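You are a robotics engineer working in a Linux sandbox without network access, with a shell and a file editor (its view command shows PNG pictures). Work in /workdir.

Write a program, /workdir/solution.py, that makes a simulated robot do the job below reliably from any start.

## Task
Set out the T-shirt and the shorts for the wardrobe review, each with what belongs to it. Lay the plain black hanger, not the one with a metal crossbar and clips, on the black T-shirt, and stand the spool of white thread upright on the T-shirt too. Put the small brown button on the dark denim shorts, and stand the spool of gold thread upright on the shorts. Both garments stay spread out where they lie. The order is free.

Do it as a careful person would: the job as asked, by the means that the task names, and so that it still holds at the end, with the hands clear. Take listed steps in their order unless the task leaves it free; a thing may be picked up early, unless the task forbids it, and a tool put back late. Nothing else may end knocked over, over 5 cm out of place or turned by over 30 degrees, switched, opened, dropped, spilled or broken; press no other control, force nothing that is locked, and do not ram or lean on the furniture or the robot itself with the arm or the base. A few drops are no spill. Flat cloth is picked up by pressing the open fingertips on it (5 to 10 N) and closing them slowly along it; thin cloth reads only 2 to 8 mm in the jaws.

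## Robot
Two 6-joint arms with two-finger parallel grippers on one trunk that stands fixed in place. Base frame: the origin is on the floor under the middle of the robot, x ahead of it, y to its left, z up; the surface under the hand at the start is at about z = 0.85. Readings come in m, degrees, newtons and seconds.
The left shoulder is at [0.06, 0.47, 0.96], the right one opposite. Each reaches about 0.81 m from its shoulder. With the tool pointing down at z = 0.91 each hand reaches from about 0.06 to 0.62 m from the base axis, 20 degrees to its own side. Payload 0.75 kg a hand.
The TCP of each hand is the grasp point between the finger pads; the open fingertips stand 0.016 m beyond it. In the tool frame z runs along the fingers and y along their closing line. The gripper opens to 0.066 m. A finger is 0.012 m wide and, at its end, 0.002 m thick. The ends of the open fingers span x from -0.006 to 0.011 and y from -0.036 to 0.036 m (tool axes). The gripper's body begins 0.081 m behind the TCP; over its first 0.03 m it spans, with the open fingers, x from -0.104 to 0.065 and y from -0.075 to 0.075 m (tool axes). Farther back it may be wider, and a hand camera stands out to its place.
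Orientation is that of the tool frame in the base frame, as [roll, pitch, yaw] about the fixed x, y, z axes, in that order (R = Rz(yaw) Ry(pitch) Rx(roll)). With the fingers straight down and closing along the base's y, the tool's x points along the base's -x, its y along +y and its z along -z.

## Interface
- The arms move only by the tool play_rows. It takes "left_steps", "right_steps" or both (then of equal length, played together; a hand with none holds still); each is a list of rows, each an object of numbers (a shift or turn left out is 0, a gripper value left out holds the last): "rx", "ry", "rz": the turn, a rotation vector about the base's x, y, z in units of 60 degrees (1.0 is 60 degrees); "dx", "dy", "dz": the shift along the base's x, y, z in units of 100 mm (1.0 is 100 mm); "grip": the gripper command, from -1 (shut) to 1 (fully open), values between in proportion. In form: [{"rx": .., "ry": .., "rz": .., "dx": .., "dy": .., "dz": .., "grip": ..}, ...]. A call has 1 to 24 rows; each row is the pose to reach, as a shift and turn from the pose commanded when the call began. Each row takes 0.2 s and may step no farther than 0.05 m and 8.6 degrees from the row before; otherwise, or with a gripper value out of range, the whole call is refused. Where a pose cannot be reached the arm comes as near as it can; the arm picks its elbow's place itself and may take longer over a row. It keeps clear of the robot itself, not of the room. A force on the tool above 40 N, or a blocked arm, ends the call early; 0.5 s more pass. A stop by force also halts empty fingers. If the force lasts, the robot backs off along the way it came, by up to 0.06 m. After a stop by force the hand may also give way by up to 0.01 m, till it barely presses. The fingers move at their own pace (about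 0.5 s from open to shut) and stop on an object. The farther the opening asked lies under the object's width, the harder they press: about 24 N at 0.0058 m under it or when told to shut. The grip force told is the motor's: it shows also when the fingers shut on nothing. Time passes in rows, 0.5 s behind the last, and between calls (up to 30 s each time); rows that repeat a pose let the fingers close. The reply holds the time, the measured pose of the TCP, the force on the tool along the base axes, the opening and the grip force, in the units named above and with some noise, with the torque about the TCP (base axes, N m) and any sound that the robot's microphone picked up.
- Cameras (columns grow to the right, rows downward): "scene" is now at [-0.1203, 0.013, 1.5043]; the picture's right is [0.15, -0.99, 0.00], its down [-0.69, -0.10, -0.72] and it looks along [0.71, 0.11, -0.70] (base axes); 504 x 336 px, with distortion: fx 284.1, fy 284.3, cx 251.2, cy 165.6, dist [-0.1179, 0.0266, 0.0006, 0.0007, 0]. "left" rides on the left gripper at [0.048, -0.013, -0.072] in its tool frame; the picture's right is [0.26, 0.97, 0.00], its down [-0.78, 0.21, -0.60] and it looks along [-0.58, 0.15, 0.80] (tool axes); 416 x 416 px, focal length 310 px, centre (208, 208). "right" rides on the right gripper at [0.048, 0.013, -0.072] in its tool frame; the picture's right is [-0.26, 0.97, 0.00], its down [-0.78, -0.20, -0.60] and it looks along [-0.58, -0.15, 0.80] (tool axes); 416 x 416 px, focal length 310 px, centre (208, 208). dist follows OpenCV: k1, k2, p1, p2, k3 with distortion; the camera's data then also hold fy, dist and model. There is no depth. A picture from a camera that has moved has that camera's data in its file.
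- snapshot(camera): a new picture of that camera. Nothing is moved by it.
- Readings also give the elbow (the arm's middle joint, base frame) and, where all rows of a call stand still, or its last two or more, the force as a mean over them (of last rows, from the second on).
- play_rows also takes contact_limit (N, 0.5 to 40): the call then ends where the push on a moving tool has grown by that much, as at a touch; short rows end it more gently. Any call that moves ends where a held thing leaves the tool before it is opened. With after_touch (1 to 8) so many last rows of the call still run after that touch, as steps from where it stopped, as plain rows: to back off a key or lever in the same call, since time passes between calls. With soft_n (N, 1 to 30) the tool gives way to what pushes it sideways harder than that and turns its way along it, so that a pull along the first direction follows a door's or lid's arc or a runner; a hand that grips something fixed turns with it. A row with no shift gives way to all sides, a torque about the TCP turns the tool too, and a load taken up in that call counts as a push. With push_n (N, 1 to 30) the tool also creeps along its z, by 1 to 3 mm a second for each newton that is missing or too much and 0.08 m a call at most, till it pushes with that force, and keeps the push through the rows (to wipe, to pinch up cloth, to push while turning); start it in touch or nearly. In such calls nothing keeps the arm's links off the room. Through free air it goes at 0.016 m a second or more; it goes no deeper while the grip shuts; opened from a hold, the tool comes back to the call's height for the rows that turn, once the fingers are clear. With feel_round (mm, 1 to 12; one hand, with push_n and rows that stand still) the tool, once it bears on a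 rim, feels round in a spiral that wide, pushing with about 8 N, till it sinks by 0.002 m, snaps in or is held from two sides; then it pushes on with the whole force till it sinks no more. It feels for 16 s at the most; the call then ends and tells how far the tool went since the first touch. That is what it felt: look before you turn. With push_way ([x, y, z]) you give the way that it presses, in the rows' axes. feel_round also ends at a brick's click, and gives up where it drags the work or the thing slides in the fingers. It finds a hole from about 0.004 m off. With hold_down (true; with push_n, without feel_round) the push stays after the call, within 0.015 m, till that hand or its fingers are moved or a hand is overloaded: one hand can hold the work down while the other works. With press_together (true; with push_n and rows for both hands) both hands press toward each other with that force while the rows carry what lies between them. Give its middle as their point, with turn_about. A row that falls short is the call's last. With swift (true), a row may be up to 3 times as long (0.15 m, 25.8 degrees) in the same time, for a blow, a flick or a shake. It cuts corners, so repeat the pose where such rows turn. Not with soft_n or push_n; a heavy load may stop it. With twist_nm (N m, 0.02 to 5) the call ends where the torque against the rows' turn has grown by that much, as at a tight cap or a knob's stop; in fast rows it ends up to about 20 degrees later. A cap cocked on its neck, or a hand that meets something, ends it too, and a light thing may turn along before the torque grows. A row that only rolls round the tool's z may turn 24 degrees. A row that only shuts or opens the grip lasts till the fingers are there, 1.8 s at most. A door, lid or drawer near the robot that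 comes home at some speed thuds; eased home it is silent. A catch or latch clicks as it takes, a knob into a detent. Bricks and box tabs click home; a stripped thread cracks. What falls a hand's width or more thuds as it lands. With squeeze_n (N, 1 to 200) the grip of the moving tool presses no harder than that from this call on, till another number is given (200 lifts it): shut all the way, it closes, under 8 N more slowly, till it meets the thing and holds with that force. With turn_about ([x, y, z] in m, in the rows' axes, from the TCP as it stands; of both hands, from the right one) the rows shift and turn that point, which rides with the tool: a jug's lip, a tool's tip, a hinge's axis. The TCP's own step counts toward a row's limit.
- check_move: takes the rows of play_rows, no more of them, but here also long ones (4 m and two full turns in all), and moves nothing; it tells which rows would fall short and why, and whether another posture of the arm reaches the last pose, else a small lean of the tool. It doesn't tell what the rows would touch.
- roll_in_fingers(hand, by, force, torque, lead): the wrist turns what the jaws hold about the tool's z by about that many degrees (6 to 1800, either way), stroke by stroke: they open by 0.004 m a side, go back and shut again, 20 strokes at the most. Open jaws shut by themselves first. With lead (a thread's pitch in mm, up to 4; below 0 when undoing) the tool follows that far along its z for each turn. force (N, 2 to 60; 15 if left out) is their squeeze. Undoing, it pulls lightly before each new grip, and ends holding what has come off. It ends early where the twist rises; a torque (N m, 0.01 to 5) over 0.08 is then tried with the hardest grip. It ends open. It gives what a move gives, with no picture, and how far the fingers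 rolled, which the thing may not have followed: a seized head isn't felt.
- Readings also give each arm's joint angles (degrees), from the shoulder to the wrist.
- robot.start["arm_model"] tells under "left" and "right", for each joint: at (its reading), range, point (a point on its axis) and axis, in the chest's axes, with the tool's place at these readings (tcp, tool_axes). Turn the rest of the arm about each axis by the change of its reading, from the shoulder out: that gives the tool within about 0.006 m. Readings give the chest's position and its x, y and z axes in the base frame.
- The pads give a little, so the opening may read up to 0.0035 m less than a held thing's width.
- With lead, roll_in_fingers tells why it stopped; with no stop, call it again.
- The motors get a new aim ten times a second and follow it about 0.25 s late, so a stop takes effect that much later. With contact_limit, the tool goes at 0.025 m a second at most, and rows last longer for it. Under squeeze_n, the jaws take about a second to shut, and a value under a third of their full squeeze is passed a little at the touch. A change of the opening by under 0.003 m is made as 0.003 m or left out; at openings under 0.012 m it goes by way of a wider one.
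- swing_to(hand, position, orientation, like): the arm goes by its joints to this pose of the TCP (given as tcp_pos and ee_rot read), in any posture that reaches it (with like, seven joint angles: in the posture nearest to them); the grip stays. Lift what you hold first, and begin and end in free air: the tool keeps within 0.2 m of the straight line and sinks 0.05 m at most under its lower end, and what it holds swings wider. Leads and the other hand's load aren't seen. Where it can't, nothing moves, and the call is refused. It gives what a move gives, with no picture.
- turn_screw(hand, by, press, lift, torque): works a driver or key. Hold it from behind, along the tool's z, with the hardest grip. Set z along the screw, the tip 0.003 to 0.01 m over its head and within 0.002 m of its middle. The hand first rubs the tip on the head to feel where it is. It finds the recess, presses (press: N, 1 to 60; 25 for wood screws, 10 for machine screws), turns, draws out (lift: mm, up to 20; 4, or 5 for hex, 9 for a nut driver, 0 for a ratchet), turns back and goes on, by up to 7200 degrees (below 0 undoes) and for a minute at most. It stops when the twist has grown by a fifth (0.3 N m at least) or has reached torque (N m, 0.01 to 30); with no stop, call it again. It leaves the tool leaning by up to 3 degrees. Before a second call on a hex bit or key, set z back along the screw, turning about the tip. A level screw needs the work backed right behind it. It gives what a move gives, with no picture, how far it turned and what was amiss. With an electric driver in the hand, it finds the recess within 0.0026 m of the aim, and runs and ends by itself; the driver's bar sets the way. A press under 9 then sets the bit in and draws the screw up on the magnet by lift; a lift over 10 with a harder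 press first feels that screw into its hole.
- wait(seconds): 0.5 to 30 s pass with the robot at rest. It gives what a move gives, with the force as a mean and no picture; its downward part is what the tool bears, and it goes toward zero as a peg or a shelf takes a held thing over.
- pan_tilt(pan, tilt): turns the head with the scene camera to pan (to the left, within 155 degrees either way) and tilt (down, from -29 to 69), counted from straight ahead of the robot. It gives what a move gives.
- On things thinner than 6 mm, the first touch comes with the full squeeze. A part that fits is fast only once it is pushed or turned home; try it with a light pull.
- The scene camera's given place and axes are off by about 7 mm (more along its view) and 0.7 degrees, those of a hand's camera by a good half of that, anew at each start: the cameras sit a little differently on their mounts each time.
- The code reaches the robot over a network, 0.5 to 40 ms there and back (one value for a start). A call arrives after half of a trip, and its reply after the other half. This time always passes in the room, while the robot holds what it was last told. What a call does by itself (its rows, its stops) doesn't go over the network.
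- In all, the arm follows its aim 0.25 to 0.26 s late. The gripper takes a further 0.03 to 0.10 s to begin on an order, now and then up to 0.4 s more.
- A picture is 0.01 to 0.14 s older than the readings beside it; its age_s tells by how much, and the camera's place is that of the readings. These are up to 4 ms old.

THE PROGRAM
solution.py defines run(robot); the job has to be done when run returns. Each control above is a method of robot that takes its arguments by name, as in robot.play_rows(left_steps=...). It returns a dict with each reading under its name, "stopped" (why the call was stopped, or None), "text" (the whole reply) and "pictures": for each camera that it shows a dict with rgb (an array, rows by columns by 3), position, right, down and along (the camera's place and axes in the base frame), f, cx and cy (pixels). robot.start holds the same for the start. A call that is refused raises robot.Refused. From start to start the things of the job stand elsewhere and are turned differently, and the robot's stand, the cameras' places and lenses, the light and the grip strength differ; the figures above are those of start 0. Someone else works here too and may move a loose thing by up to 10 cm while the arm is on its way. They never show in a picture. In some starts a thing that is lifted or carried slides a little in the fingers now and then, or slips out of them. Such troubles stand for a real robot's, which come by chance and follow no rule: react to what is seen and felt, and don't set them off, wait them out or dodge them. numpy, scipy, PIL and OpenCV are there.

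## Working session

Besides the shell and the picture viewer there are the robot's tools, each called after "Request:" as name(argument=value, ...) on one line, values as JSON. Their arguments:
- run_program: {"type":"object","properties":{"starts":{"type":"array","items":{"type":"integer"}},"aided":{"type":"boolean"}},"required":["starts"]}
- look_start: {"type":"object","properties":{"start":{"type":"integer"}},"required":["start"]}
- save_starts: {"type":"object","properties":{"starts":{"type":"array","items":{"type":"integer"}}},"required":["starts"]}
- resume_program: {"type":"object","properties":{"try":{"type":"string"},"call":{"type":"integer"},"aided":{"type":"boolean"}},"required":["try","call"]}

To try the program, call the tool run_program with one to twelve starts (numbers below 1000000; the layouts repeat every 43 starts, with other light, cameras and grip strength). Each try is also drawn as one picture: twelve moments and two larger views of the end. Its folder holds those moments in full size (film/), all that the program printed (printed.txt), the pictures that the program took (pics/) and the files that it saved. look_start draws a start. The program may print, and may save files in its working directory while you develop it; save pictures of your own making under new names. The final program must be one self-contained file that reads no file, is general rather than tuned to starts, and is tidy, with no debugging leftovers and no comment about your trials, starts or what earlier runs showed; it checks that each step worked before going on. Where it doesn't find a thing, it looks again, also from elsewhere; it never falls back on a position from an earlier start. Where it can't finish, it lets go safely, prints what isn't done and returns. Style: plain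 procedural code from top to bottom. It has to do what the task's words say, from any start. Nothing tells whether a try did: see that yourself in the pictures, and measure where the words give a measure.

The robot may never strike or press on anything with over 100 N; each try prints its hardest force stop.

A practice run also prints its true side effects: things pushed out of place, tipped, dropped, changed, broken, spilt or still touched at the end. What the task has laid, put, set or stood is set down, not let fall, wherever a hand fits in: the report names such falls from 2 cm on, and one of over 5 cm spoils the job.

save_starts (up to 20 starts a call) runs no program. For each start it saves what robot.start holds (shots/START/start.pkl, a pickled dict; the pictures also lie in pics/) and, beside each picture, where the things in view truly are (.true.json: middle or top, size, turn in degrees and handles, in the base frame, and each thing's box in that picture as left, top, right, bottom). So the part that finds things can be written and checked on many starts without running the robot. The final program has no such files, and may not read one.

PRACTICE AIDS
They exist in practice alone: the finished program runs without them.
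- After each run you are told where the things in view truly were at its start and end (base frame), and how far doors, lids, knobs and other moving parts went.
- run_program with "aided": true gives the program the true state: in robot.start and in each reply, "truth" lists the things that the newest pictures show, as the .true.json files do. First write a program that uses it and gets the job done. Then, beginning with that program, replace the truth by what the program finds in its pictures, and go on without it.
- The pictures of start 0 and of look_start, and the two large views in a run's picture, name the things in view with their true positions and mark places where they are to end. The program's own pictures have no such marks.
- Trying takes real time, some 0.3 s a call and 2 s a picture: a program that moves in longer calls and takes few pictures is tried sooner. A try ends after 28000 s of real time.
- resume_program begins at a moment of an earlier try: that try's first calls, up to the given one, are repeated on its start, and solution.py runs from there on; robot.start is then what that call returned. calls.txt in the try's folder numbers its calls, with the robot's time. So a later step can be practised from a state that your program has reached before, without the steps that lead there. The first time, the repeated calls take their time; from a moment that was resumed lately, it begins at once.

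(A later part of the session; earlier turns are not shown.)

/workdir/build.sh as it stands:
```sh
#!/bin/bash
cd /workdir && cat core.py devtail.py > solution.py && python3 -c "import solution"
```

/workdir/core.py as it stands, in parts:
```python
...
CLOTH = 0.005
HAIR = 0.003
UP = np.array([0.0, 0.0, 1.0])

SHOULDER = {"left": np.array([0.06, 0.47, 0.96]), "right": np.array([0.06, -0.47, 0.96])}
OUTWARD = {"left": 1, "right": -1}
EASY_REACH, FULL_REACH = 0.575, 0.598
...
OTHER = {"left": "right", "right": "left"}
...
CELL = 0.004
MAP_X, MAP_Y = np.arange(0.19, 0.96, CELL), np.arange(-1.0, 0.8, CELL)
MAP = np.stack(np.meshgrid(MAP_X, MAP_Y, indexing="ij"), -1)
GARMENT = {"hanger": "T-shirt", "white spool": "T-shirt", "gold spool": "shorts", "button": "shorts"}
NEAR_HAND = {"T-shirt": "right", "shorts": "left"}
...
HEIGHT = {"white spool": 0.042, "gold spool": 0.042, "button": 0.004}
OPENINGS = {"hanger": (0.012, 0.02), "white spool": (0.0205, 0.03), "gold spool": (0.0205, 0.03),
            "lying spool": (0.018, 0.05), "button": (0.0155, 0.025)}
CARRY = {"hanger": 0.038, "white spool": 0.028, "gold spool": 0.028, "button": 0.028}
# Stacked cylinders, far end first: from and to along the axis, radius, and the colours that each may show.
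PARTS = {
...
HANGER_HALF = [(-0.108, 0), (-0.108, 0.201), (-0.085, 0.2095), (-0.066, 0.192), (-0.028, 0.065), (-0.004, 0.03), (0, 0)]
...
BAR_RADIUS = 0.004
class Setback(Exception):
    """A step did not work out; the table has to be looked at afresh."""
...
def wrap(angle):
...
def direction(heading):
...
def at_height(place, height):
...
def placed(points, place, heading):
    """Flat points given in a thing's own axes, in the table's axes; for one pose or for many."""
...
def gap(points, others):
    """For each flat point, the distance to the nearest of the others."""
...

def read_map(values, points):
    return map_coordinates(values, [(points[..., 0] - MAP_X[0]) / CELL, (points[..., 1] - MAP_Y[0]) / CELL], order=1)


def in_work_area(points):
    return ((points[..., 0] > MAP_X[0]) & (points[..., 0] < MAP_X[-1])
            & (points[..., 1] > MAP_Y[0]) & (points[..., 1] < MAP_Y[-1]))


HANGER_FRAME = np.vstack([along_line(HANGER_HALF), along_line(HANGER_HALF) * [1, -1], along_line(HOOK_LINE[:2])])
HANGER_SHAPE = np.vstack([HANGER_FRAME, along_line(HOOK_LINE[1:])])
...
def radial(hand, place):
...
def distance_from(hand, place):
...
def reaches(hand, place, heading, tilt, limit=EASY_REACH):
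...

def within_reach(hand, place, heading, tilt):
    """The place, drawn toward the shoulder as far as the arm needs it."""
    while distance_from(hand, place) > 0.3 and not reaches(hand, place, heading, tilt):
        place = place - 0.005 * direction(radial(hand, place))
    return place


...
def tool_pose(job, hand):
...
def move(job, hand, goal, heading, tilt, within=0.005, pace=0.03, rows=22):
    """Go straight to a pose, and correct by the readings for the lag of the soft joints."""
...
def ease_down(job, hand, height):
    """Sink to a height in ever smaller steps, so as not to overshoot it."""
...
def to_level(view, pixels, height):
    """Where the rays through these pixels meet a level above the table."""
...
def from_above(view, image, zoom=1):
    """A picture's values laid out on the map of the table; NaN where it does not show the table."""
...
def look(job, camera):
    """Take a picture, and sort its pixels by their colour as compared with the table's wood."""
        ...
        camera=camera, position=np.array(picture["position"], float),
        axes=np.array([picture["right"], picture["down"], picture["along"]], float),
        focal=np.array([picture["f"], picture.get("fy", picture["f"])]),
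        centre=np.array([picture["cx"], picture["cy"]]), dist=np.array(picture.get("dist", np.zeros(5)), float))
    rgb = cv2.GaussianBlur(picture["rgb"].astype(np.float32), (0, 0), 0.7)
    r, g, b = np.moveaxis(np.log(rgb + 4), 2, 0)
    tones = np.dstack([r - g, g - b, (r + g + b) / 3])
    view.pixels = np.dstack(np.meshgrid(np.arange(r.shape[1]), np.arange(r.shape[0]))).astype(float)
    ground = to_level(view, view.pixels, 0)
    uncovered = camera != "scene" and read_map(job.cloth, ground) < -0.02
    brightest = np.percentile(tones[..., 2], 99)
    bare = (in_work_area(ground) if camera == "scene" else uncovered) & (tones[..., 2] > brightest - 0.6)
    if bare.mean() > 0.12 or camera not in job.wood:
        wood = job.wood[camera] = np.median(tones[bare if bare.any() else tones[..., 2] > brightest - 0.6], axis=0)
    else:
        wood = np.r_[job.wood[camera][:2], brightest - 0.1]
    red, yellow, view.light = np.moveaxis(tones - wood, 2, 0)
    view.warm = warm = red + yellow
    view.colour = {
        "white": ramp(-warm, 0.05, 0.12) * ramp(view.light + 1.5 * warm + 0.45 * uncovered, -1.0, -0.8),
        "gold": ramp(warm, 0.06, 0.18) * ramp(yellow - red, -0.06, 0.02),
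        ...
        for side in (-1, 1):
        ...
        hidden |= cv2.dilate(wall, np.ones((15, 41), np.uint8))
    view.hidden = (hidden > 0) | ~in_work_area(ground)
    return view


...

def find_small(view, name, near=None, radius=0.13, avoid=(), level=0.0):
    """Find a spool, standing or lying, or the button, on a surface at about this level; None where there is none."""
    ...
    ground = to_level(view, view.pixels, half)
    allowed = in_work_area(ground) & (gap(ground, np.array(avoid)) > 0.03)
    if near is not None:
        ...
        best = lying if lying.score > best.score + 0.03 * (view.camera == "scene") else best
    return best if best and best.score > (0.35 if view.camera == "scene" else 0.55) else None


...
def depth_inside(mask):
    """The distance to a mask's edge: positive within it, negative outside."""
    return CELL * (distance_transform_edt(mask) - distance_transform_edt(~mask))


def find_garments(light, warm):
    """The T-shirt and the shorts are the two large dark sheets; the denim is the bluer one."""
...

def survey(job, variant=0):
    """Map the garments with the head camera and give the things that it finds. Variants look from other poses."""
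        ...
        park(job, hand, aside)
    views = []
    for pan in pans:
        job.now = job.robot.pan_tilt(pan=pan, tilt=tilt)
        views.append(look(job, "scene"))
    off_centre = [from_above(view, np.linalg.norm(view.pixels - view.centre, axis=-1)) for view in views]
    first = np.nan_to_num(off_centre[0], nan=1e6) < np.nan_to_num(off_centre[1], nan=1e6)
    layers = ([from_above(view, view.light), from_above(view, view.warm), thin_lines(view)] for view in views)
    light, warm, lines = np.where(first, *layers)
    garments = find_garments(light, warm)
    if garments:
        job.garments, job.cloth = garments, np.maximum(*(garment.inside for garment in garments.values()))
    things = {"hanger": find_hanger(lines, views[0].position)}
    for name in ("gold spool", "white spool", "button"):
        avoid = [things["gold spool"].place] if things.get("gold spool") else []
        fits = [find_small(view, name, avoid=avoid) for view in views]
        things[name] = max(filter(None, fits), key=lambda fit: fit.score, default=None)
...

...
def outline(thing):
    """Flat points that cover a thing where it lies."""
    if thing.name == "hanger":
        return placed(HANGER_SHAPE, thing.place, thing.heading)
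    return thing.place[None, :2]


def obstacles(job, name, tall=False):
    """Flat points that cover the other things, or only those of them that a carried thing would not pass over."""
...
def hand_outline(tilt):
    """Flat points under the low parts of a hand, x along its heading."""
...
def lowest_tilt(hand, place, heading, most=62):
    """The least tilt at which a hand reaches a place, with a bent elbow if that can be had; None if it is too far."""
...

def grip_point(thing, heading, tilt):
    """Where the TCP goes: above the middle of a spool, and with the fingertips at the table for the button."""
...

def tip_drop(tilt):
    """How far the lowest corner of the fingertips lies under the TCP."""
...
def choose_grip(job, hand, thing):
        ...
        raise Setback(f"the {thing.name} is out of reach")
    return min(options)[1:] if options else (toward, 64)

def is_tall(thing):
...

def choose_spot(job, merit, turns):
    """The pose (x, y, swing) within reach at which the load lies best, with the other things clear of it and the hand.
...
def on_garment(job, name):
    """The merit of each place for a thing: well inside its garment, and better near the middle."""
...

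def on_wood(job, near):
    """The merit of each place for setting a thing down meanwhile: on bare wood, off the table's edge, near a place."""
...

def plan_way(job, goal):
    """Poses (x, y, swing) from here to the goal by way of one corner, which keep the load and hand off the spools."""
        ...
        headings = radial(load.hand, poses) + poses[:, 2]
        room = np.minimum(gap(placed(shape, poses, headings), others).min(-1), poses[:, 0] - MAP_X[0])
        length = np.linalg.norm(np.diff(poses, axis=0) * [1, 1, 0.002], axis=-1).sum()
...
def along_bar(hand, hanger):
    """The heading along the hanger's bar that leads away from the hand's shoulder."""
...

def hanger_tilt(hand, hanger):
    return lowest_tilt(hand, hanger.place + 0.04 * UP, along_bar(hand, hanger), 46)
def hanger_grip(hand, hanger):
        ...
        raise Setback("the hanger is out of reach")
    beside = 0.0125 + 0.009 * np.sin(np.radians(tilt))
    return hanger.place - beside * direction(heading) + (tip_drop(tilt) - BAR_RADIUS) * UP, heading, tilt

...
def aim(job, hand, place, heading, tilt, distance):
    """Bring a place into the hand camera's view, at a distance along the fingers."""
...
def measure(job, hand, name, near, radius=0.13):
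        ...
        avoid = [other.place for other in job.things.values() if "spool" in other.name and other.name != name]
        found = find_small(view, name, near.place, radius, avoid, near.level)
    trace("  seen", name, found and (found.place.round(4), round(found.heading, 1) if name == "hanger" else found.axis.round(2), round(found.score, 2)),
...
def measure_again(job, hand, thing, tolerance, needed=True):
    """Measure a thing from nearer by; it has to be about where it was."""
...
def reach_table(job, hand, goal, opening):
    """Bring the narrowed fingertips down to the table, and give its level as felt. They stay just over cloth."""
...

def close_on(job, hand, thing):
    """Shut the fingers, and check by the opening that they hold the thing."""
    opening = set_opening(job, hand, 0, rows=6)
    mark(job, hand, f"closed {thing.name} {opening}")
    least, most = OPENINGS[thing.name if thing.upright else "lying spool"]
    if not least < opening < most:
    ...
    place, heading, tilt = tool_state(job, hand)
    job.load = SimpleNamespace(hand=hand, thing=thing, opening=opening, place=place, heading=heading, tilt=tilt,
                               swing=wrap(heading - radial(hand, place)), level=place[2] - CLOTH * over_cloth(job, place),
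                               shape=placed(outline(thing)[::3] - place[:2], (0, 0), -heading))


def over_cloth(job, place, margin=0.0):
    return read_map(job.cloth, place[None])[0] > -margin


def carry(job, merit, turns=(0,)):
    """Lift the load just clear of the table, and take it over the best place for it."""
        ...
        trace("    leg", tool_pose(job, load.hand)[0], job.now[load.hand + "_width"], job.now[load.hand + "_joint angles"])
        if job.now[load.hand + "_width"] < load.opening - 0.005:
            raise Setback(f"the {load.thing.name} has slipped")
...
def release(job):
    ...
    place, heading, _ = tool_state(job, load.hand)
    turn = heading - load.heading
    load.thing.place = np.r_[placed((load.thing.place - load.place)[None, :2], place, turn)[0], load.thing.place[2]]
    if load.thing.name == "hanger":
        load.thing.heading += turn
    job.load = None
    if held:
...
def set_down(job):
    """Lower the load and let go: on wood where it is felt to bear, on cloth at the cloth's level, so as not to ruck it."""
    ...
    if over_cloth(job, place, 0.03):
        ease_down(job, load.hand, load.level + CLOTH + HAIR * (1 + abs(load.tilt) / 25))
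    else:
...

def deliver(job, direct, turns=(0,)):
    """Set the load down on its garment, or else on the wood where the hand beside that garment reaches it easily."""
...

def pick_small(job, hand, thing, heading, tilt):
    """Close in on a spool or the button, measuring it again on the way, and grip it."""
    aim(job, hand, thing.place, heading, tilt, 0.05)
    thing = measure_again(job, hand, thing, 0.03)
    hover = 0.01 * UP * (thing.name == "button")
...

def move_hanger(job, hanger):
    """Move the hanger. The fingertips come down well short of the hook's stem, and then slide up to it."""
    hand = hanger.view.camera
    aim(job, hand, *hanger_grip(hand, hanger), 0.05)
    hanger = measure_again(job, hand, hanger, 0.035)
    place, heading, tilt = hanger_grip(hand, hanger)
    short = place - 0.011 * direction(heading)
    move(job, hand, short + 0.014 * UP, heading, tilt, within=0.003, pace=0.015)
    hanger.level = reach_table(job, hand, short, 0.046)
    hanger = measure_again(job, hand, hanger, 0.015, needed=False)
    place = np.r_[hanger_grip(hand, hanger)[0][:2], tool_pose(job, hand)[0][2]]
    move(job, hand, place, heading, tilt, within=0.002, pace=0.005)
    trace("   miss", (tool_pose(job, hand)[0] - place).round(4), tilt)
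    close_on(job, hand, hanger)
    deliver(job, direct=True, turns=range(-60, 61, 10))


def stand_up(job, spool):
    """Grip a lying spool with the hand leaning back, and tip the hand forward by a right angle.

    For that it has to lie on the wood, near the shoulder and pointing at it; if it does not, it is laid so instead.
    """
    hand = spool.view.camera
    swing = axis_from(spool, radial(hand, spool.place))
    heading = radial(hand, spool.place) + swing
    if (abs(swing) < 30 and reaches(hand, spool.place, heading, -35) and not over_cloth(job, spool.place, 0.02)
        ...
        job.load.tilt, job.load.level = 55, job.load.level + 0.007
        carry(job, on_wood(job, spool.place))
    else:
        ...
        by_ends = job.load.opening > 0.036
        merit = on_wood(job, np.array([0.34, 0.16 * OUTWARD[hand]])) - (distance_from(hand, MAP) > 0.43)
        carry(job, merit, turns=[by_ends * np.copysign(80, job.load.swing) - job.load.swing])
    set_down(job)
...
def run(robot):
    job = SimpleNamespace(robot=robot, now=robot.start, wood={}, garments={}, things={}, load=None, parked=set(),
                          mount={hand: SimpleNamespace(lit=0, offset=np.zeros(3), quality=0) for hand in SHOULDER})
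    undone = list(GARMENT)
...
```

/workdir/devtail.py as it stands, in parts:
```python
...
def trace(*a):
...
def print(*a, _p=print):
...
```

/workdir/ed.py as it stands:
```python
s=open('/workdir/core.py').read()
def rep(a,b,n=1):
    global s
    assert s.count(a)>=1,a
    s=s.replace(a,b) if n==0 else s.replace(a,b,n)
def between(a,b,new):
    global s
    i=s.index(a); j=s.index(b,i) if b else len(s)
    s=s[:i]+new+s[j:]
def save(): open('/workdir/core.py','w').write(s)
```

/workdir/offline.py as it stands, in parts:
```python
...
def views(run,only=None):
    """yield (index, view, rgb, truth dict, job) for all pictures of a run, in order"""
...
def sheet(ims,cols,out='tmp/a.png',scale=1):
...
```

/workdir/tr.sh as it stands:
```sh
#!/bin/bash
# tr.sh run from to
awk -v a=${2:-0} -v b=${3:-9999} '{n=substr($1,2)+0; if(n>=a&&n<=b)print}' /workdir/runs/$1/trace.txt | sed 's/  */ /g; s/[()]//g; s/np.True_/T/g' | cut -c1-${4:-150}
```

```bash
cd /workdir && python3 - <<'E'
from ed import *
rep('''OPENINGS = {"hanger": (0.012, 0.02), "white spool": (0.0205, 0.03), "gold spool": (0.0205, 0.03),
            "lying spool": (0.018, 0.05), "button": (0.0155, 0.025)}
''','''OPENINGS = {"neck": (0.012, 0.02), "bar": (0.004, 0.011), "white spool": (0.018, 0.03), "gold spool": (0.018, 0.03),
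            "lying spool": (0.018, 0.05), "button": (0.0155, 0.025)}
''')
between('def within_reach','\n\n# ----','''def within_reach(hand, place, heading, tilt, limit=EASY_REACH):
    """The place, drawn toward the shoulder as far as the arm needs it."""
    while distance_from(hand, place) > 0.3 and not reaches(hand, place, heading, tilt, limit):
        place = place - 0.001 * direction(radial(hand, place))
    return place
''')
rep('''    if thing.name == "hanger":
        return hand if hanger_tilt(hand, thing) is not None else OTHER[hand]
    limit = 0.735 if is_tall(thing) else 0.66
    far, other = distance_from(hand, thing.place), distance_from(OTHER[hand], thing.place)
''','''    if thing.name == "hanger" and neck_in_reach(thing):
        return hand
    place, limit = (bar_middle(thing), 0.62) if thing.name == "hanger" else (thing.place, 0.735 if is_tall(thing) else 0.66)
    far, other = distance_from(hand, place), distance_from(OTHER[hand], place)
''')
between('def grip_point','def tip_drop','''def grip_point(hand, thing, heading, tilt):
    """Where the TCP goes: above the middle of a spool, and with the fingertips at the table for the button."""
    if thing.name == "button":
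        return thing.place + (tip_drop(tilt) - HEIGHT["button"] / 2) * UP
    if thing.upright:
        place = thing.place + np.interp(tilt, [44, 56, 62, 68], [0.009, 0.013, 0.013, 0.016]) * UP
        return within_reach(hand, place, heading, tilt, FULL_REACH + 0.001)
    return thing.place + (tip_drop(tilt) - 0.008) * UP + 0.006 * direction(heading) * (tilt < -25)


''')
rep('grip_point(thing, heading, tilt)','grip_point(hand, thing, heading, tilt)',0)
rep('''    return min(options)[1:] if options else (toward, 64)''','''    return min(options)[1:] if options else (toward, 68 if is_tall(thing) else 56)''')
rep('''    aim(job, hand, thing.place, heading, tilt, 0.05)
    thing = measure_again''','''    aim(job, hand, thing.place, heading, min(tilt, 52), 0.05)
    thing = measure_again''')
rep('[:800]','[:1200]')
between('def on_wood','def plan_way','''def on_wood(job, near, margin=0.07):
    """The merit of each place for setting a thing down meanwhile: on bare wood, off the table's edge, near a place."""
    bare = np.minimum(np.minimum(-job.cloth, MAP[..., 0] - MAP_X[0] - 0.04), margin)
    return 3 * bare - 0.3 * np.linalg.norm(MAP - near[:2], axis=-1)


''')
between('def hanger_tilt','\n\n# ----','''def bar_middle(hanger):
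    return hanger.place + HANGER_HALF[0][0] * direction(hanger.heading)


def neck_in_reach(hanger):
    """Whether the hand beside the T-shirt can take the neck; one that leans far gets too little of it."""
    hand = NEAR_HAND["T-shirt"]
    return reaches(hand, hanger.place + 0.04 * UP, along_bar(hand, hanger), 28)


def hanger_grip(hand, hanger, part):
    """The hand's place, heading and tilt for the flat neck beside the hook's stem, or for the middle of the bar."""
    place, heading = hanger.place if part == "neck" else bar_middle(hanger), along_bar(hand, hanger)
    tilt = lowest_tilt(hand, place + 0.04 * UP, heading, 46)
    if tilt is None:
        raise Setback("the hanger is out of reach")
    beside = 0.0125 + 0.009 * np.sin(np.radians(tilt))
    return place - beside * direction(heading) + (tip_drop(tilt) - BAR_RADIUS) * UP, heading, tilt
''')
rep('def close_on(job, hand, thing):','def close_on(job, hand, thing, part):')
rep('''OPENINGS[thing.name if thing.upright else "lying spool"]''','OPENINGS[part]')
rep('''0.036)
    close_on(job, hand, thing)''','''0.036)
    close_on(job, hand, thing, thing.name if thing.upright else "lying spool")''')
between('def deliver','def pick_small','''def deliver(job, direct):
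    """Set the load down on its garment, or else on the wood where the hand beside that garment reaches it easily."""
    thing = job.load.thing
    near_hand = NEAR_HAND[GARMENT[thing.name]]
    if direct and job.load.hand == near_hand:
        carry(job, on_garment(job, thing.name))
    else:
        carry(job, on_wood(job, SHOULDER[near_hand] + 0.59 * direction(radial(near_hand, thing.place))))
    set_down(job)


''')
between('def move_hanger','def stand_up','''def move_hanger(job, hanger):
    """Lay the hanger on the T-shirt by its neck; the round bar would roll in the grip, and only serves to fetch it.

    At the neck the fingertips come down well short of the hook's stem, and then slide up to it.
    """
    hand, near_hand = hanger.view.camera, NEAR_HAND["T-shirt"]
    part = "neck" if hand == near_hand and neck_in_reach(hanger) else "bar"
    aim(job, hand, *hanger_grip(hand, hanger, part), 0.05)
    hanger = measure_again(job, hand, hanger, 0.035)
    place, heading, tilt = hanger_grip(hand, hanger, part)
    short = place - 0.011 * direction(heading)
    move(job, hand, short + 0.014 * UP, heading, tilt, within=0.003, pace=0.015)
    hanger.level = reach_table(job, hand, short, 0.046)
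    if part == "neck":
        hanger = measure_again(job, hand, hanger, 0.015, needed=False)
        place = np.r_[hanger_grip(hand, hanger, part)[0][:2], tool_pose(job, hand)[0][2]]
        move(job, hand, place, heading, tilt, within=0.002, pace=0.005)
        trace("   miss", (tool_pose(job, hand)[0] - place).round(4), tilt)
    close_on(job, hand, hanger, part)
    nearer = SHOULDER[near_hand] + 0.4 * direction(radial(near_hand, hanger.place))
    carry(job, on_garment(job, "hanger") if part == "neck" else on_wood(job, nearer, 0.04), range(-60, 61, 10))
    set_down(job)


''')
rep('''    beside = 0.0125 + 0.009 * np.sin(np.radians(tilt))
    return place''','''    beside = 0.0125 + 0.009 * np.sin(np.radians(tilt)) if part == "neck" else -0.011
    return place''')
save()
E
./build.sh
```

```text
(no output)
```

Request:
run_program(starts=[55,50,12], aided=true)

```text
start 55: the program ran to its end; ended at 373 s after 295 calls; force stops 1, the hardest at 40 N; side effects: none; picture: runs/025_start55/film.png
truly, at the start (base frame, m): T-shirt hanger middle [0.466, 0.04, 0.854], turned -90.0 degrees; black T-shirt middle [0.548, -0.42, 0.852], its own corners (two of the hem, then the upper outer ends) [[0.26, -0.185, 0.852], [0.26, -0.655, 0.852], [0.727, -0.73, 0.851], [0.728, -0.111, 0.851]], the middle of its top edge [0.812, -0.42, 0.852], 100% lying open; thread spool middle [0.621, 0.005, 0.871], turned 21.0 degrees; button middle [0.277, 0.268, 0.852], turned 69.0 degrees; denim shorts middle [0.649, 0.4, 0.853], its own corners (two of the hem, then the upper outer ends) [[0.463, 0.663, 0.852], [0.463, 0.137, 0.852], [0.837, 0.201, 0.855], [0.837, 0.597, 0.859]], the middle of its top edge [0.838, 0.4, 0.852], 100% lying open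; gold topstitching thread middle [0.242, 0.541, 0.871], turned -168.0 degrees
truly, at the end (base frame, m): T-shirt hanger middle [0.573, -0.442, 0.858], turned -147.0 degrees; black T-shirt middle [0.548, -0.42, 0.852], its own corners (two of the hem, then the upper outer ends) [[0.26, -0.188, 0.852], [0.26, -0.655, 0.852], [0.727, -0.73, 0.851], [0.728, -0.111, 0.851]], the middle of its top edge [0.812, -0.42, 0.852], 100% lying open; thread spool middle [0.417, -0.292, 0.875], turned 6.0 degrees; button middle [0.586, 0.309, 0.857], turned 94.0 degrees; denim shorts middle [0.649, 0.4, 0.853], its own corners (two of the hem, then the upper outer ends) [[0.463, 0.663, 0.852], [0.463, 0.136, 0.852], [0.837, 0.2, 0.853], [0.837, 0.599, 0.857]], the middle of its top edge [0.838, 0.4, 0.852], 100% lying open; gold topstitching thread middle [0.608, 0.488, 0.876], turned 174.0 degrees
Done. x1

start 50: the program ran to its end; ended at 296 s after 223 calls; force stops 1, the hardest at 40 N; side effects: none; picture: runs/025_start50/film.png
truly, at the start (base frame, m): T-shirt hanger middle [0.466, -0.01, 0.854], turned -90.0 degrees; black T-shirt middle [0.548, -0.47, 0.852], its own corners (two of the hem, then the upper outer ends) [[0.26, -0.235, 0.852], [0.26, -0.705, 0.852], [0.728, -0.78, 0.851], [0.728, -0.161, 0.851]], the middle of its top edge [0.812, -0.47, 0.852], 100% lying open; thread spool middle [0.654, -0.051, 0.871], turned -163.0 degrees; button middle [0.364, 0.449, 0.852], turned 112.0 degrees; denim shorts middle [0.649, 0.35, 0.853], its own corners (two of the hem, then the upper outer ends) [[0.463, 0.613, 0.852], [0.463, 0.087, 0.852], [0.837, 0.151, 0.855], [0.837, 0.548, 0.859]], the middle of its top edge [0.837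, 0.35, 0.852], 100% lying open; gold topstitching thread middle [0.244, 0.399, 0.871], turned -129.0 degrees
truly, at the end (base frame, m): T-shirt hanger middle [0.601, -0.515, 0.858], turned -144.0 degrees; black T-shirt middle [0.54, -0.46, 0.852], its own corners (two of the hem, then the upper outer ends) [[0.252, -0.226, 0.852], [0.256, -0.695, 0.852], [0.717, -0.769, 0.851], [0.722, -0.155, 0.851]], the middle of its top edge [0.802, -0.459, 0.852], 100% lying open; thread spool middle [0.431, -0.362, 0.875], turned -179.0 degrees; button middle [0.561, 0.246, 0.857], turned 92.0 degrees; denim shorts middle [0.649, 0.35, 0.853], its own corners (two of the hem, then the upper outer ends) [[0.463, 0.613, 0.852], [0.463, 0.087, 0.852], [0.837, 0.15, 0.853], [0.837, 0.549, 0.857]], the middle of its top edge [0.837, 0.35, 0.852], 100% lying open; gold topstitching thread middle [0.612, 0.44, 0.876], turned -110.0 degrees
white spool: white spool is not where it was x1 | Done. x1

start 12: the program ran to its end; ended at 1556 s after 1436 calls; force stops 0; side effects: none; picture: runs/025_start12/film.png
truly, at the start (base frame, m): T-shirt hanger middle [0.466, 0.04, 0.854], turned -90.0 degrees; black T-shirt middle [0.548, -0.42, 0.852], its own corners (two of the hem, then the upper outer ends) [[0.26, -0.185, 0.852], [0.26, -0.655, 0.852], [0.728, -0.73, 0.851], [0.728, -0.111, 0.851]], the middle of its top edge [0.812, -0.42, 0.852], 100% lying open; thread spool middle [0.621, 0.005, 0.871], turned 21.0 degrees; button middle [0.277, 0.268, 0.852], turned 69.0 degrees; denim shorts middle [0.649, 0.4, 0.853], its own corners (two of the hem, then the upper outer ends) [[0.463, 0.663, 0.852], [0.463, 0.137, 0.852], [0.837, 0.201,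 0.855], [0.837, 0.598, 0.859]], the middle of its top edge [0.837, 0.4, 0.852], 100% lying open; gold topstitching thread middle [0.242, 0.541, 0.871], turned -168.0 degrees
truly, at the end (base frame, m): T-shirt hanger middle [0.459, 0.026, 0.854], turned -67.0 degrees; black T-shirt middle [0.548, -0.42, 0.852], its own corners (two of the hem, then the upper outer ends) [[0.26, -0.185, 0.852], [0.26, -0.655, 0.852], [0.728, -0.73, 0.851], [0.728, -0.111, 0.851]], the middle of its top edge [0.812, -0.42, 0.852], 100% lying open; thread spool middle [0.549, -0.423, 0.875], turned -51.0 degrees; button middle [0.618, 0.488, 0.857], turned 113.0 degrees; denim shorts middle [0.649, 0.4, 0.853], its own corners (two of the hem, then the upper outer ends) [[0.463, 0.663, 0.852], [0.463, 0.137, 0.852], [0.837, 0.2, 0.853], [0.837, 0.599, 0.857]], the middle of its top edge [0.837, 0.4, 0.852], 100% lying open
hanger: stopped in row 2 (right hand): held thing left tool; commanded pose is now measured one x1 | gold spool: gold spool is not seen where it was x1 | gold spool: gold spool is not where it was x7 | hanger: stopped in row 3 (right hand): held thing left tool; commanded pose is now measured one x1 | gold spool: right hand does not get to its place x13 | hanger: hanger is not in fingers x1 | Not done: hanger, gold spool x1
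```

```bash
cd /workdir && python3 marks.py $(ls runs | grep ^025) | cut -c1-200; ./tr.sh 025_start55 0 150 120 | grep "hanger\|miss" | grep -v survey
```

```text
025_start12
  hang w5 cl(108,-14,-15 t90 f0) ca(101,36,-14 t91 f30) re(101,35,-13 t90 f0)
  hang w5 cl(93,49,-13 t90 f0) ca(91,51,-14 t91 f37) re(93,50,-13 t90 f0)
  hang w5 cl(94,48,-13 t90 f0) ca(92,50,-12 t89 f39) re(93,50,-10 t89 f7)
  hang w5 cl(93,48,-13 t90 f0) ca(93,48,-13 t90 f37) re(94,48,-13 t90 f0)
  hang w5 cl(94,48,-13 t90 f0) ca(93,49,-12 t89 f40) re(94,48,-13 t90 f0)
  hang w5 cl(95,44,-13 t90 f0) ca(94,44,-14 t90 f34) re(96,44,-13 t90 f0)
  hang w5 cl(93,50,-13 t90 f0) !left
  whit w23 cl(-146,32,-32 t90 f0) ca(-2,5,-16 t1 f27) re(-1,4,-16 t3 f0)
  whit w25 cl(-2,-6,-10 t0 f0) ca(-4,-0,-9 t2 f28) re(-4,-0,-9 t2 f8) !seen where it was !not where it was !not where it was !not where it was !not where it was !not where it was !not where it was
  butt w20 cl(-6,4,-14 t0 f0) ca(-8,-1,-14 t0 f27) re(-6,-0,-14 t0 f9)
  hang w5 cl(94,49,-13 t90 f0) ca(91,51,-12 t90 f37) re(93,50,-13 t90 f0)
  hang w5 cl(91,51,-13 t90 f0) ca(91,51,-22 t96 f15) re(92,50,-13 t90 f0)
  hang w5 cl(95,46,-13 t90 f0) ca(94,47,-11 t89 f39) re(95,47,-9 t88 f10)
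  hang w5 cl(94,47,-13 t90 f0) !left
  hang w5 cl(94,47,-13 t90 f0) ca(94,47,-13 t90 f34) re(95,47,-13 t90 f0)
  hang w5 cl(97,41,-13 t90 f0) ca(96,42,-13 t90 f41) re(97,41,-13 t90 f0)
  hang w5 cl(95,45,-13 t90 f0) ca(94,46,-12 t90 f38) re(94,46,-12 t89 f14) !not where it was !get to its place !get to its place !get to its place !get to its place !get to its place !get to its place
  hang w5 cl(92,50,-13 t90 f0) ca(92,51,-13 t90 f41) re(92,50,-13 t90 f0)
  hang w5 cl(94,47,-13 t90 f0) ca(93,48,-15 t91 f30) re(94,48,-14 t90 f3)
  hang w5 cl(96,43,-13 t90 f0) ca(96,44,-13 t90 f38) re(96,44,-13 t90 f0)
  hang w0 cl(95,40,-19 t90 f0) !not in the fingers
  hang w5 cl(93,48,-13 t90 f0) ca(93,47,-13 t90 f37) re(94,47,-13 t90 f0)
  hang w5 cl(98,37,-13 t90 f0) ca(97,40,-14 t90 f38) re(98,39,-14 t90 f0)
  hang w5 cl(97,40,-13 t90 f0) ca(96,41,-12 t90 f41) re(97,41,-13 t90 f0) !get to its place !get to its place !get to its place !get to its place !get to its place !get to its place !get to its place 
025_start50
  hang w15 cl(-5,20,-12 t90 f0) ca(10,7,-17 t86 f19) re(11,6,-16 t88 f2) !not where it was
  whit w24 cl(-5,3,-7 t0 f1) ca(-2,5,-8 t1 f36) re(-2,4,-8 t3 f0)
  whit w24 cl(-4,4,-8 t0 f0) ca(-2,3,-12 t2 f29) re(-1,3,-12 t1 f5)
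  gold w24 cl(-2,-0,-6 t0 f1) ca(-1,0,-8 t0 f26) re(-1,-0,-8 t1 f8)
  butt w21 cl(-2,0,-14 t1 f0) ca(-3,-1,-14 t0 f27) re(-3,-1,-14 t0 f10)
025_start55
  hang w5 cl(108,-20,-15 t90 f0) ca(100,-51,-14 t89 f37) re(102,-52,-16 t89 f0)
  hang w15 cl(3,6,-14 t90 f0) ca(9,8,-13 t90 f40) re(10,7,-13 t90 f3)
  whit w24 cl(8,-10,-8 t0 f3) ca(8,-11,-8 t0 f31) re(9,-12,-8 t3 f0)
  whit w24 cl(-0,-7,-2 t2 f0) ca(-2,-3,-2 t2 f33) re(-2,-4,-2 t3 f9)
  gold w24 cl(-5,-2,-6 t1 f0) ca(-6,-0,-6 t1 f29) re(-6,-0,-6 t1 f9)
  butt w20 cl(-4,3,-14 t0 f0) ca(-4,2,-15 t0 f27) re(-5,1,-15 t0 f7)
[11] seen hanger [0.4744, 0.0483, 0.8532], 1.8, 0.99 1.0
[13] seen hanger [0.47 , 0.0616, 0.8532], 1.7, 1.0 1.0
[24] MARK closed hanger 0.0047 [0.3626 0.059 0.8688] [[108.4, -20. , -14.8], 90, [0.85, 0.858]]
[76] seen hanger [ 0.4211, -0.0044, 0.8561], 344.4, 0.98 1.0
[79] seen hanger [ 0.4156, -0.0084, 0.8561], 344.7, 1.0 1.0
[93] seen hanger [ 0.4122, -0.0098, 0.8561], 344.4, 0.68 1.0
[97] miss [0.002 0. 0.0003] 8
[99] MARK closed hanger 0.0151 [ 0.4118 -0.0198 0.8684] [[ 3.2, 5.8, -14.4], 90, [0.85, 0.858]]
[124] seen hanger [ 0.5841, -0.443 , 0.8557], 304.8, 1.0 1.0
```

```bash
cd /workdir && ./tr.sh 025_start12 0 9999 130 | grep "gold" | grep -v survey | head -12;  ./tr.sh 025_start12 0 140 130 | grep "seen hanger"; python3 - <<'E'
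import pickle,numpy as np
for run,name in(('025_start50','black T-shirt'),('021_start6','black T-shirt'),('025_start12','gold topstitching thread')):
    L=pickle.load(open(f'runs/{run}/log.pkl','rb')); last=None; out=[]; li=0
    for i,(n,kw,r) in enumerate(L):
        for t in r.get('truth',[]):
            if t['name']==name:
                c=np.array(t['centre'])
                if last is None or np.linalg.norm(c-last)>0.0015: out.append((li,i,c.tolist(),t.get('tilt'))); last=c
                li=i
    print(run,out)
E
./tr.sh 025_start50 30 66 120 | cut -c1-60
```

```text
[505] seen gold spool [ 0.1916, -0.5594, 0.8665], [0.58, 0.7 , 0.41], 0.59 1.0
[508] seen gold spool None 1.0
[508] PRINT Setback with the gold spool: the gold spool is not seen where it was
[511] seen gold spool [ 0.1916, -0.6355, 0.9003], [ 0. , 0.98, -0.18], 0.79 1.0
[513] seen gold spool [ 0.2053, -0.6685, 0.9145], [-0. , 0.99, -0.15], 0.8 1.0
[513] PRINT Setback with the gold spool: the gold spool is not where it was
[515] seen gold spool [ 0.192 , -0.6893, 0.9185], [-0.26, 0.97, -0.02], 0.66 1.0
[517] seen gold spool [ 0.2009, -0.6587, 0.9072], [-0.07, 0.99, 0.15], 0.86 1.0
[517] PRINT Setback with the gold spool: the gold spool is not where it was
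[519] seen gold spool [ 0.1923, -0.6977, 0.9301], [ 0.03, -0.31, 0.95], 0.65 1.0
[521] seen gold spool [ 0.1858, -0.6949, 0.9311], [-0.04, 1. , 0.03], 0.8 1.0
[521] PRINT Setback with the gold spool: the gold spool is not where it was
[12] seen hanger [0.4751, 0.044 , 0.8526], 1.6, 0.98 1.0
[14] seen hanger [0.4706, 0.0543, 0.8527], 1.7, 1.0 1.0
[79] seen hanger [0.4812, 0.0204, 0.8546], 26.3, 1.0 1.0
[82] seen hanger [0.4799, 0.0207, 0.8546], 26.8, 1.0 1.0
025_start50 [(0, 0, [0.548, -0.47, 0.852], None), (48, 49, [0.547, -0.468, 0.852], None), (49, 50, [0.542, -0.463, 0.852], None), (50, 51, [0.539, -0.459, 0.852], None)]
021_start6 [(0, 0, [0.548, -0.57, 0.852], None), (48, 49, [0.546, -0.569, 0.852], None), (139, 140, [0.545, -0.567, 0.852], None), (173, 174, [0.541, -0.562, 0.852], None)]
025_start12 [(0, 0, [0.242, 0.541, 0.871], 0)]
[32] miss [ 0.0032 -0.0015 -0.0002] 20
[34] MARK closed hanger 0.0151 [ 0.4652 -0.027 0.8658] [[ -5
[38] leg [ 0.4878 -0.1077 0.9084] 0.0151 [34.9, 35.1, 0.0, 6
[39] leg [ 0.5054 -0.1879 0.9078] 0.0151 [26.6, 28.8, 0.0, 8
[40] leg [ 0.5266 -0.273 0.9059] 0.015 [16.8, 25.1, 0.0, 87.
[41] leg [ 0.5472 -0.3545 0.9054] 0.015 [7.2, 24.0, 0.0, 89.
[42] leg [ 0.5633 -0.4394 0.9105] 0.015 [-2.6, 24.0, 0.0, 88
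[43] leg [ 0.5865 -0.5177 0.9087] 0.015 [-10.9, 28.7, 0.0, 8
[44] MARK carried [ 0.5865 -0.5177 0.9087] [[ 10.5, 6.7, -16
[53] MARK release [ 0.5898 -0.5204 0.8765] [[ 11.2, 6.4, -16
[61] seen hanger [ 0.5957, -0.5094, 0.8534], 306.9, 1.0 0.93
[64] seen white spool [ 0.6558, -0.0569, 0.8647], [-0.03, 0.
[66] seen white spool [ 0.7095, -0.065 , 0.8666], [0.01, 0.0
[66] PRINT Setback with the white spool: the white spool is 
```

```bash
cd /workdir && grep survey runs/025_start12/trace.txt | sed 's/  */ /g; s/[()]//g; s/np.True_/T/g' | cut -c1-260 | head -4; python3 -c "
import pickle
L=pickle.load(open('runs/025_start12/log.pkl','rb')); print([i for i,(n,kw,r) in enumerate(L) if n=='snapshot' and kw['camera']=='scene'])"; python3 pics.py tmp/a.png 2 1 025_start12:6,8,504,512
```

```text
[9] survey {'hanger': [0.476, 0.036, 0.854], 0.96, True, 'gold spool': [ 0.19 , -0.419, 0.863], 0.62, False, 'white spool': [0.629, 0.005, 0.871], 0.84, True, 'button': [0.285, 0.257, 0.852], 0.77, True}
[595] survey {'hanger': [0.487, 0.031, 0.854], 0.96, True, 'gold spool': [ 0.191, -0.419, 0.863], 0.63, False, 'white spool': [ 0.558, -0.421, 0.871], 0.87, True, 'button': [0.632, 0.481, 0.852], 0.68, True}
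[1003] survey {'hanger': [0.476, 0.028, 0.854], 0.96, True, 'gold spool': [ 0.192, -0.419, 0.863], 0.62, False, 'white spool': [ 0.558, -0.421, 0.871], 0.86, True, 'button': [ 0.203, -0.346, 0.852], 0.54, True}
[6, 8, 592, 594, 1000, 1002]
```

```bash
cd /workdir && python3 pics.py tmp/a.png 2 1 025_start12:6,8,504,512
```

```text
(no output)
```

View /workdir/tmp/a.png

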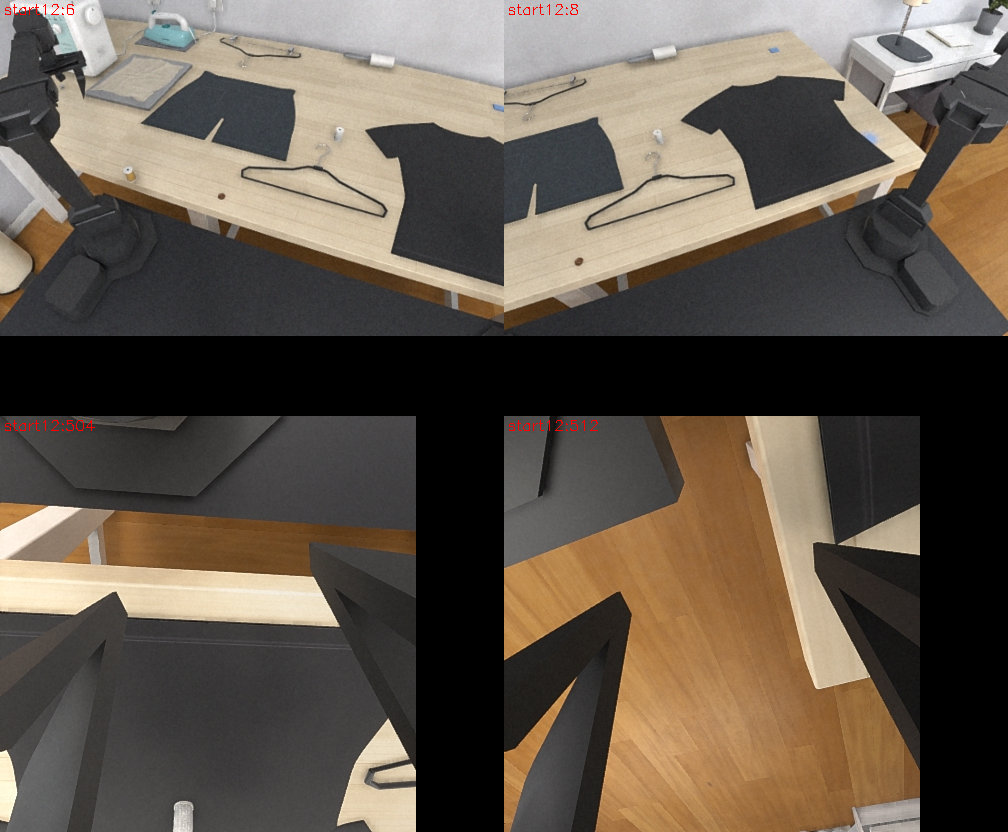

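```bash
cd /workdir && python3 - <<'E'
from ed import *
# table top
between('def in_work_area','HANGER_FRAME =','')
rep('''def read_map(values, points):
    return map_coordinates(values, [(points[..., 0] - MAP_X[0]) / CELL, (points[..., 1] - MAP_Y[0]) / CELL], order=1)
''','''def read_map(values, points, outside=-1.0):
    return map_coordinates(values, np.moveaxis((points[..., :2] - MAP[0, 0]) / CELL, -1, 0), order=1, cval=outside)
''')
rep('np.arange(0.19, 0.96, CELL)','np.arange(0.14, 0.96, CELL)')
rep('''    ground = to_level(view, view.pixels, 0)
    uncovered = camera != "scene" and read_map(job.cloth, ground) < -0.02
    brightest = np.percentile(tones[..., 2], 99)
    bare = (in_work_area(ground) if camera == "scene" else uncovered) & (tones[..., 2] > brightest - 0.6)
''','''    view.ground = to_level(view, view.pixels, 0)
    on_table = read_map(job.table, view.ground) > 0
    uncovered = camera != "scene" and read_map(job.cloth, view.ground) < -0.02
    brightest = np.percentile(tones[..., 2], 99)
    bare = on_table & (camera == "scene" or uncovered) & (tones[..., 2] > brightest - 0.6)
''')
rep('''    view.hidden = (hidden > 0) | ~in_work_area(ground)''','''    view.hidden = (hidden > 0) | ~on_table''')
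rep('''    allowed = in_work_area(ground) & (gap(ground, np.array(avoid)) > 0.03)''','''    allowed = (read_map(table, ground) > 0.005) & (gap(ground, np.array(avoid)) > 0.03)''')
rep('def find_small(view, name, near=None,','def find_small(view, table, name, near=None,')
rep('find_small(view, name, avoid=avoid)','find_small(view, job.table, name, avoid=avoid)')
rep('find_small(view, name, near.place','find_small(view, job.table, name, near.place')
rep('''    return best if best and best.score > (0.35 if view.camera == "scene" else 0.55) else None''',
'''    if best and best.score > (0.35 if view.camera == "scene" else 0.55) and abs(best.level) < 0.025:
        return best
    return None''')
rep('''def survey(job, variant=0):''','''def find_table(light, warm, cloth):
    """The table's top is the outline round the largest stretch of light wood and the garments."""
    top = ((light > -0.4) & (abs(warm) < 0.12)) | (cloth > -0.008)
    _, labels, stats, _ = cv2.connectedComponentsWithStats(
        cv2.morphologyEx(top.astype(np.uint8), cv2.MORPH_OPEN, np.ones((7, 7), np.uint8)))
    largest = labels == 1 + stats[1:, cv2.CC_STAT_AREA].argmax()
    hull = cv2.convexHull(cv2.findNonZero(largest.astype(np.uint8)))
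    return depth_inside(cv2.fillConvexPoly(np.zeros(top.shape, np.uint8), hull, 1) > 0)


def survey(job, variant=0):''')
between('    views = []\n    for pan in pans','    things = {"hanger"','''    views = []
    for pan in pans:
        job.now = job.robot.pan_tilt(pan=pan, tilt=tilt)
        views.append(look(job, "scene"))
    if not job.garments:
        light, warm = merged(views, lambda view: [from_above(view, view.light), from_above(view, view.warm)])
        job.garments = find_garments(light, warm)
        if not job.garments:
            return {}
        job.cloth = np.maximum(*(garment.inside for garment in job.garments.values()))
        job.table = find_table(light, warm, job.cloth)
        for view in views:
            view.hidden |= read_map(job.table, view.ground) <= 0
    lines = merged(views, thin_lines)
''')
rep('''def survey(job, variant=0):''','''def merged(views, mapping):
    """Two views' maps as one, each place taken from the view that shows it nearer to its middle."""
    off_centre = [from_above(view, np.linalg.norm(view.pixels - view.centre, axis=-1)) for view in views]
    return np.where(np.less(*np.nan_to_num(off_centre, nan=1e6)), *map(mapping, views))


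def survey(job, variant=0):''')
rep('''parked=set(),
                          mount''','''parked=set(),
                          table=np.ones(MAP.shape[:2]), mount''')
# spots
between('def choose_spot','def plan_way','''def choose_spot(job, ground, toward, turns):
    """The pose (x, y, swing) within reach at which the load lies best: on good ground, near a place, and with the
    other things clear of it and of the hand.

    The swing is the hand's heading as counted from the line out of its shoulder; it may change by one of the turns.
    """
    load, others = job.load, obstacles(job, job.load.thing.name)
    options = []
    for turn in turns:
        spots = MAP[::3, ::3].reshape(-1, 2)
        headings = radial(load.hand, spots) + load.swing + turn
        near = reaches(load.hand, at_height(spots, 0.053), headings, load.tilt)
        drawn = -0.2 * np.linalg.norm(placed(load.middle, spots, headings)[:, 0] - toward[:2], axis=-1)
        best = np.argsort(-read_map(ground, spots) - drawn - 9 * near)[:1200]
        spots, headings = spots[best], headings[best]
        worth = read_map(ground, placed(load.shape, spots, headings)).min(-1) + drawn[best]
        room = gap(placed(np.vstack([load.shape, hand_outline(load.tilt)]), spots, headings), others).min(-1)
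        score = worth + 2 * np.minimum(room, 0.08) - abs(turn) / 5000
        options.append((score.max(), *spots[score.argmax()], load.swing + turn))
    return np.array(max(options)[1:])


def on_garment(job, name):
    """How good a ground each place is for a thing, and the place to aim for: well inside its garment."""
    garment = job.garments[GARMENT[name]]
    return np.minimum(garment.inside, 0.09), garment.middle


def on_wood(job, margin=0.07):
    """How good a ground each place is for setting a thing down meanwhile: bare wood, off the table's edge."""
    return 2 * np.minimum(np.minimum(-job.cloth, job.table - 0.02), margin)


''')
rep('''np.minimum(gap(placed(shape, poses, headings), others).min(-1), poses[:, 0] - MAP_X[0])''','''np.minimum(gap(placed(shape, poses, headings), others).min(-1), read_map(job.table, poses))''')
rep('def carry(job, merit, turns=(0,)):','def carry(job, ground, toward, turns=(0,)):')
rep('choose_spot(job, merit, turns)','choose_spot(job, ground, toward, turns)')
rep('''< load.opening - 0.005:''','''< 0.7 * load.opening:''')
rep('"bar": (0.004, 0.011)','"bar": (0.003, 0.011)')
between('    job.load = SimpleNamespace(hand=hand, thing','def over_cloth','''    job.load = SimpleNamespace(
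        hand=hand, thing=thing, opening=opening, place=place, heading=heading, tilt=tilt,
        swing=wrap(heading - radial(hand, place)), level=place[2] - CLOTH * over_cloth(job, place),
        middle=placed((thing.place - place)[None], (0, 0), -heading),
        shape=placed(outline(thing)[::3] - place[:2], (0, 0), -heading))


''')
rep('''    turn = heading - load.heading
    load.thing.place = np.r_[placed((load.thing.place - load.place)[None, :2], place, turn)[0], load.thing.place[2]]
    if load.thing.name == "hanger":
        load.thing.heading += turn
''','''    load.thing.place = np.r_[placed(load.middle, place, heading)[0], load.thing.place[2]]
    if load.thing.name == "hanger":
        load.thing.heading += heading - load.heading
''')
rep('carry(job, on_garment(job, thing.name))','carry(job, *on_garment(job, thing.name))')
rep('''on_wood(job, SHOULDER[near_hand] + 0.59 * direction(radial(near_hand, thing.place))))''','''on_wood(job), SHOULDER[near_hand] + 0.59 * direction(radial(near_hand, thing.place)))''')
rep('''    nearer = SHOULDER[near_hand] + 0.4 * direction(radial(near_hand, hanger.place))
    carry(job, on_garment(job, "hanger") if part == "neck" else on_wood(job, nearer, 0.04), range(-60, 61, 10))
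''','''    if part == "neck":
        carry(job, *on_garment(job, "hanger"), turns=range(-60, 61, 10))
    else:
        nearer = SHOULDER[near_hand] + 0.5 * direction(radial(near_hand, hanger.place))
        carry(job, on_wood(job, 0.02), nearer, turns=range(-40, 41, 10))
''')
rep('carry(job, on_wood(job, spool.place))','carry(job, on_wood(job), spool.place)')
rep('''        merit = on_wood(job, np.array([0.34, 0.16 * OUTWARD[hand]])) - (distance_from(hand, MAP) > 0.43)
        carry(job, merit, turns=[''','''        ground = on_wood(job) - (distance_from(hand, MAP) > 0.43)
        carry(job, ground, SHOULDER[hand] + 0.42 * direction(-48 * OUTWARD[hand]),
              turns=[''')
rep('''        ease_down(job, load.hand, load.level + CLOTH + HAIR * (1 + abs(load.tilt) / 25))''','''        ease_down(job, load.hand, load.level + CLOTH + HAIR[load.thing.name] + 0.00012 * abs(load.tilt))''')
rep('HAIR = 0.003\n','')
rep('# Stacked cylinders','HAIR = {"hanger": 0.007, "white spool": 0.003, "gold spool": 0.003, "button": 0.003}\n# Stacked cylinders')
rep('''    """The distance to a mask's edge: positive within it, negative outside."""
    return CELL * (distance_transform_edt(mask) - distance_transform_edt(~mask))''','''    """The distance to a mask's edge: positive within it, negative outside."""
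    return CELL * (distance_transform_edt(np.pad(mask, 1))[1:-1, 1:-1] - distance_transform_edt(~mask))''')
rep('''    return map_coordinates(values, np.moveaxis((points[..., :2] - MAP[0, 0]) / CELL, -1, 0), order=1, cval=outside)''','''    return map_coordinates(values, np.moveaxis((points[..., :2] - MAP[0, 0]) / CELL, -1, 0), order=1, cval=-1.0)''')
rep('def read_map(values, points, outside=-1.0):\n','def read_map(values, points):\n    """A map\'s values at flat points; -1 beyond its border."""\n')
save()
E
grep -n "read_map" core.py | cut -c1-170
cat > t16.py <<'E'
"""replay the first survey of runs offline"""
import pickle,sys,numpy as np,cv2,core as C,offline as O
from types import SimpleNamespace as NS
C.trace=lambda *a:None; C.park=lambda *a:None
ims=[]
for run in sys.argv[1:]:
    L=pickle.load(open(f'runs/{run}/log.pkl','rb'))
    k=[i for i,(n,kw,r) in enumerate(L) if n=='pan_tilt'][:2]; it=iter([L[k[0]][2],L[k[0]+1][2],L[k[1]][2],L[k[1]+1][2]])
    rb=NS(pan_tilt=lambda **kw:next(it),snapshot=lambda **kw:next(it))
    job=NS(robot=rb,now=None,wood={},garments={},table=np.ones(C.MAP.shape[:2]))
    seen=C.survey(job)
    T={t['name']:np.array(t['centre']) for i in k for t in L[i+1][2].get('truth',[])}
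    m=job.table>0; j=np.searchsorted(C.MAP_Y,[-.5,0,.5])
    print(run,'edge x',[round(C.MAP_X[m[:,a].argmax()],3) for a in j],'y',round(C.MAP_Y[m[60].argmax()],2),*[f"{n[:4]} {seen[n].score:.2f}/{1000*np.linalg.norm((seen[n].place-T.get(O.TN[n],np.nan))[:2]):.0f}{'' if seen[n].upright else 'L'}" if n in seen else n+' NONE' for n in C.GARMENT])
    ims.append((0.5*m+0.5*(job.cloth>0))[::-1,::-1].astype(np.float32))
O.sheet(ims,5,scale=0.5)
E
python3 t16.py $(ls runs | grep "^02[45]\|^021\|^010\|^005")
```

```text
105:def read_map(values, points):
345:    on_table = read_map(job.table, view.ground) > 0
346:    uncovered = camera != "scene" and read_map(job.cloth, view.ground) < -0.02
461:    allowed = (read_map(table, ground) > 0.005) & (gap(ground, np.array(avoid)) > 0.03)
524:    seen = read_map(shown.astype(float), on_map(x)) > 0.9
532:        x = minimize(lambda x: 0.01 * np.sum(((x - first) / slack) ** 2) - read_map(image, on_map(x)[seen]).mean(), x,
534:    found, bar = seen & (read_map(lines, on_map(x)) > 0.2), HANGER_FRAME[:, 0] == HANGER_FRAME[0, 0]
592:            view.hidden |= read_map(job.table, view.ground) <= 0
710:        best = np.argsort(-read_map(ground, spots) - drawn - 9 * near)[:1200]
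712:        worth = read_map(ground, placed(load.shape, spots, headings)).min(-1) + drawn[best]
740:        room = np.minimum(gap(placed(shape, poses, headings), others).min(-1), read_map(job.table, poses))
848:    inside = read_map(job.garments[GARMENT[thing.name]].inside, outline(thing)).min()
885:    return read_map(job.cloth, place[None])[0] > -marginTraceback (most recent call last):
  File "/workdir/t16.py", line 8, in <module>
    k=[i for i,(n,kw,r) in enumerate(L) if n=='pan_tilt'][:2]; it=iter([L[k[0]][2],L[k[0]+1][2],L[k[1]][2],L[k[1]+1][2]])
               ^^^^^^^^
ValueError: not enough values to unpack (expected 3, got 2)
```

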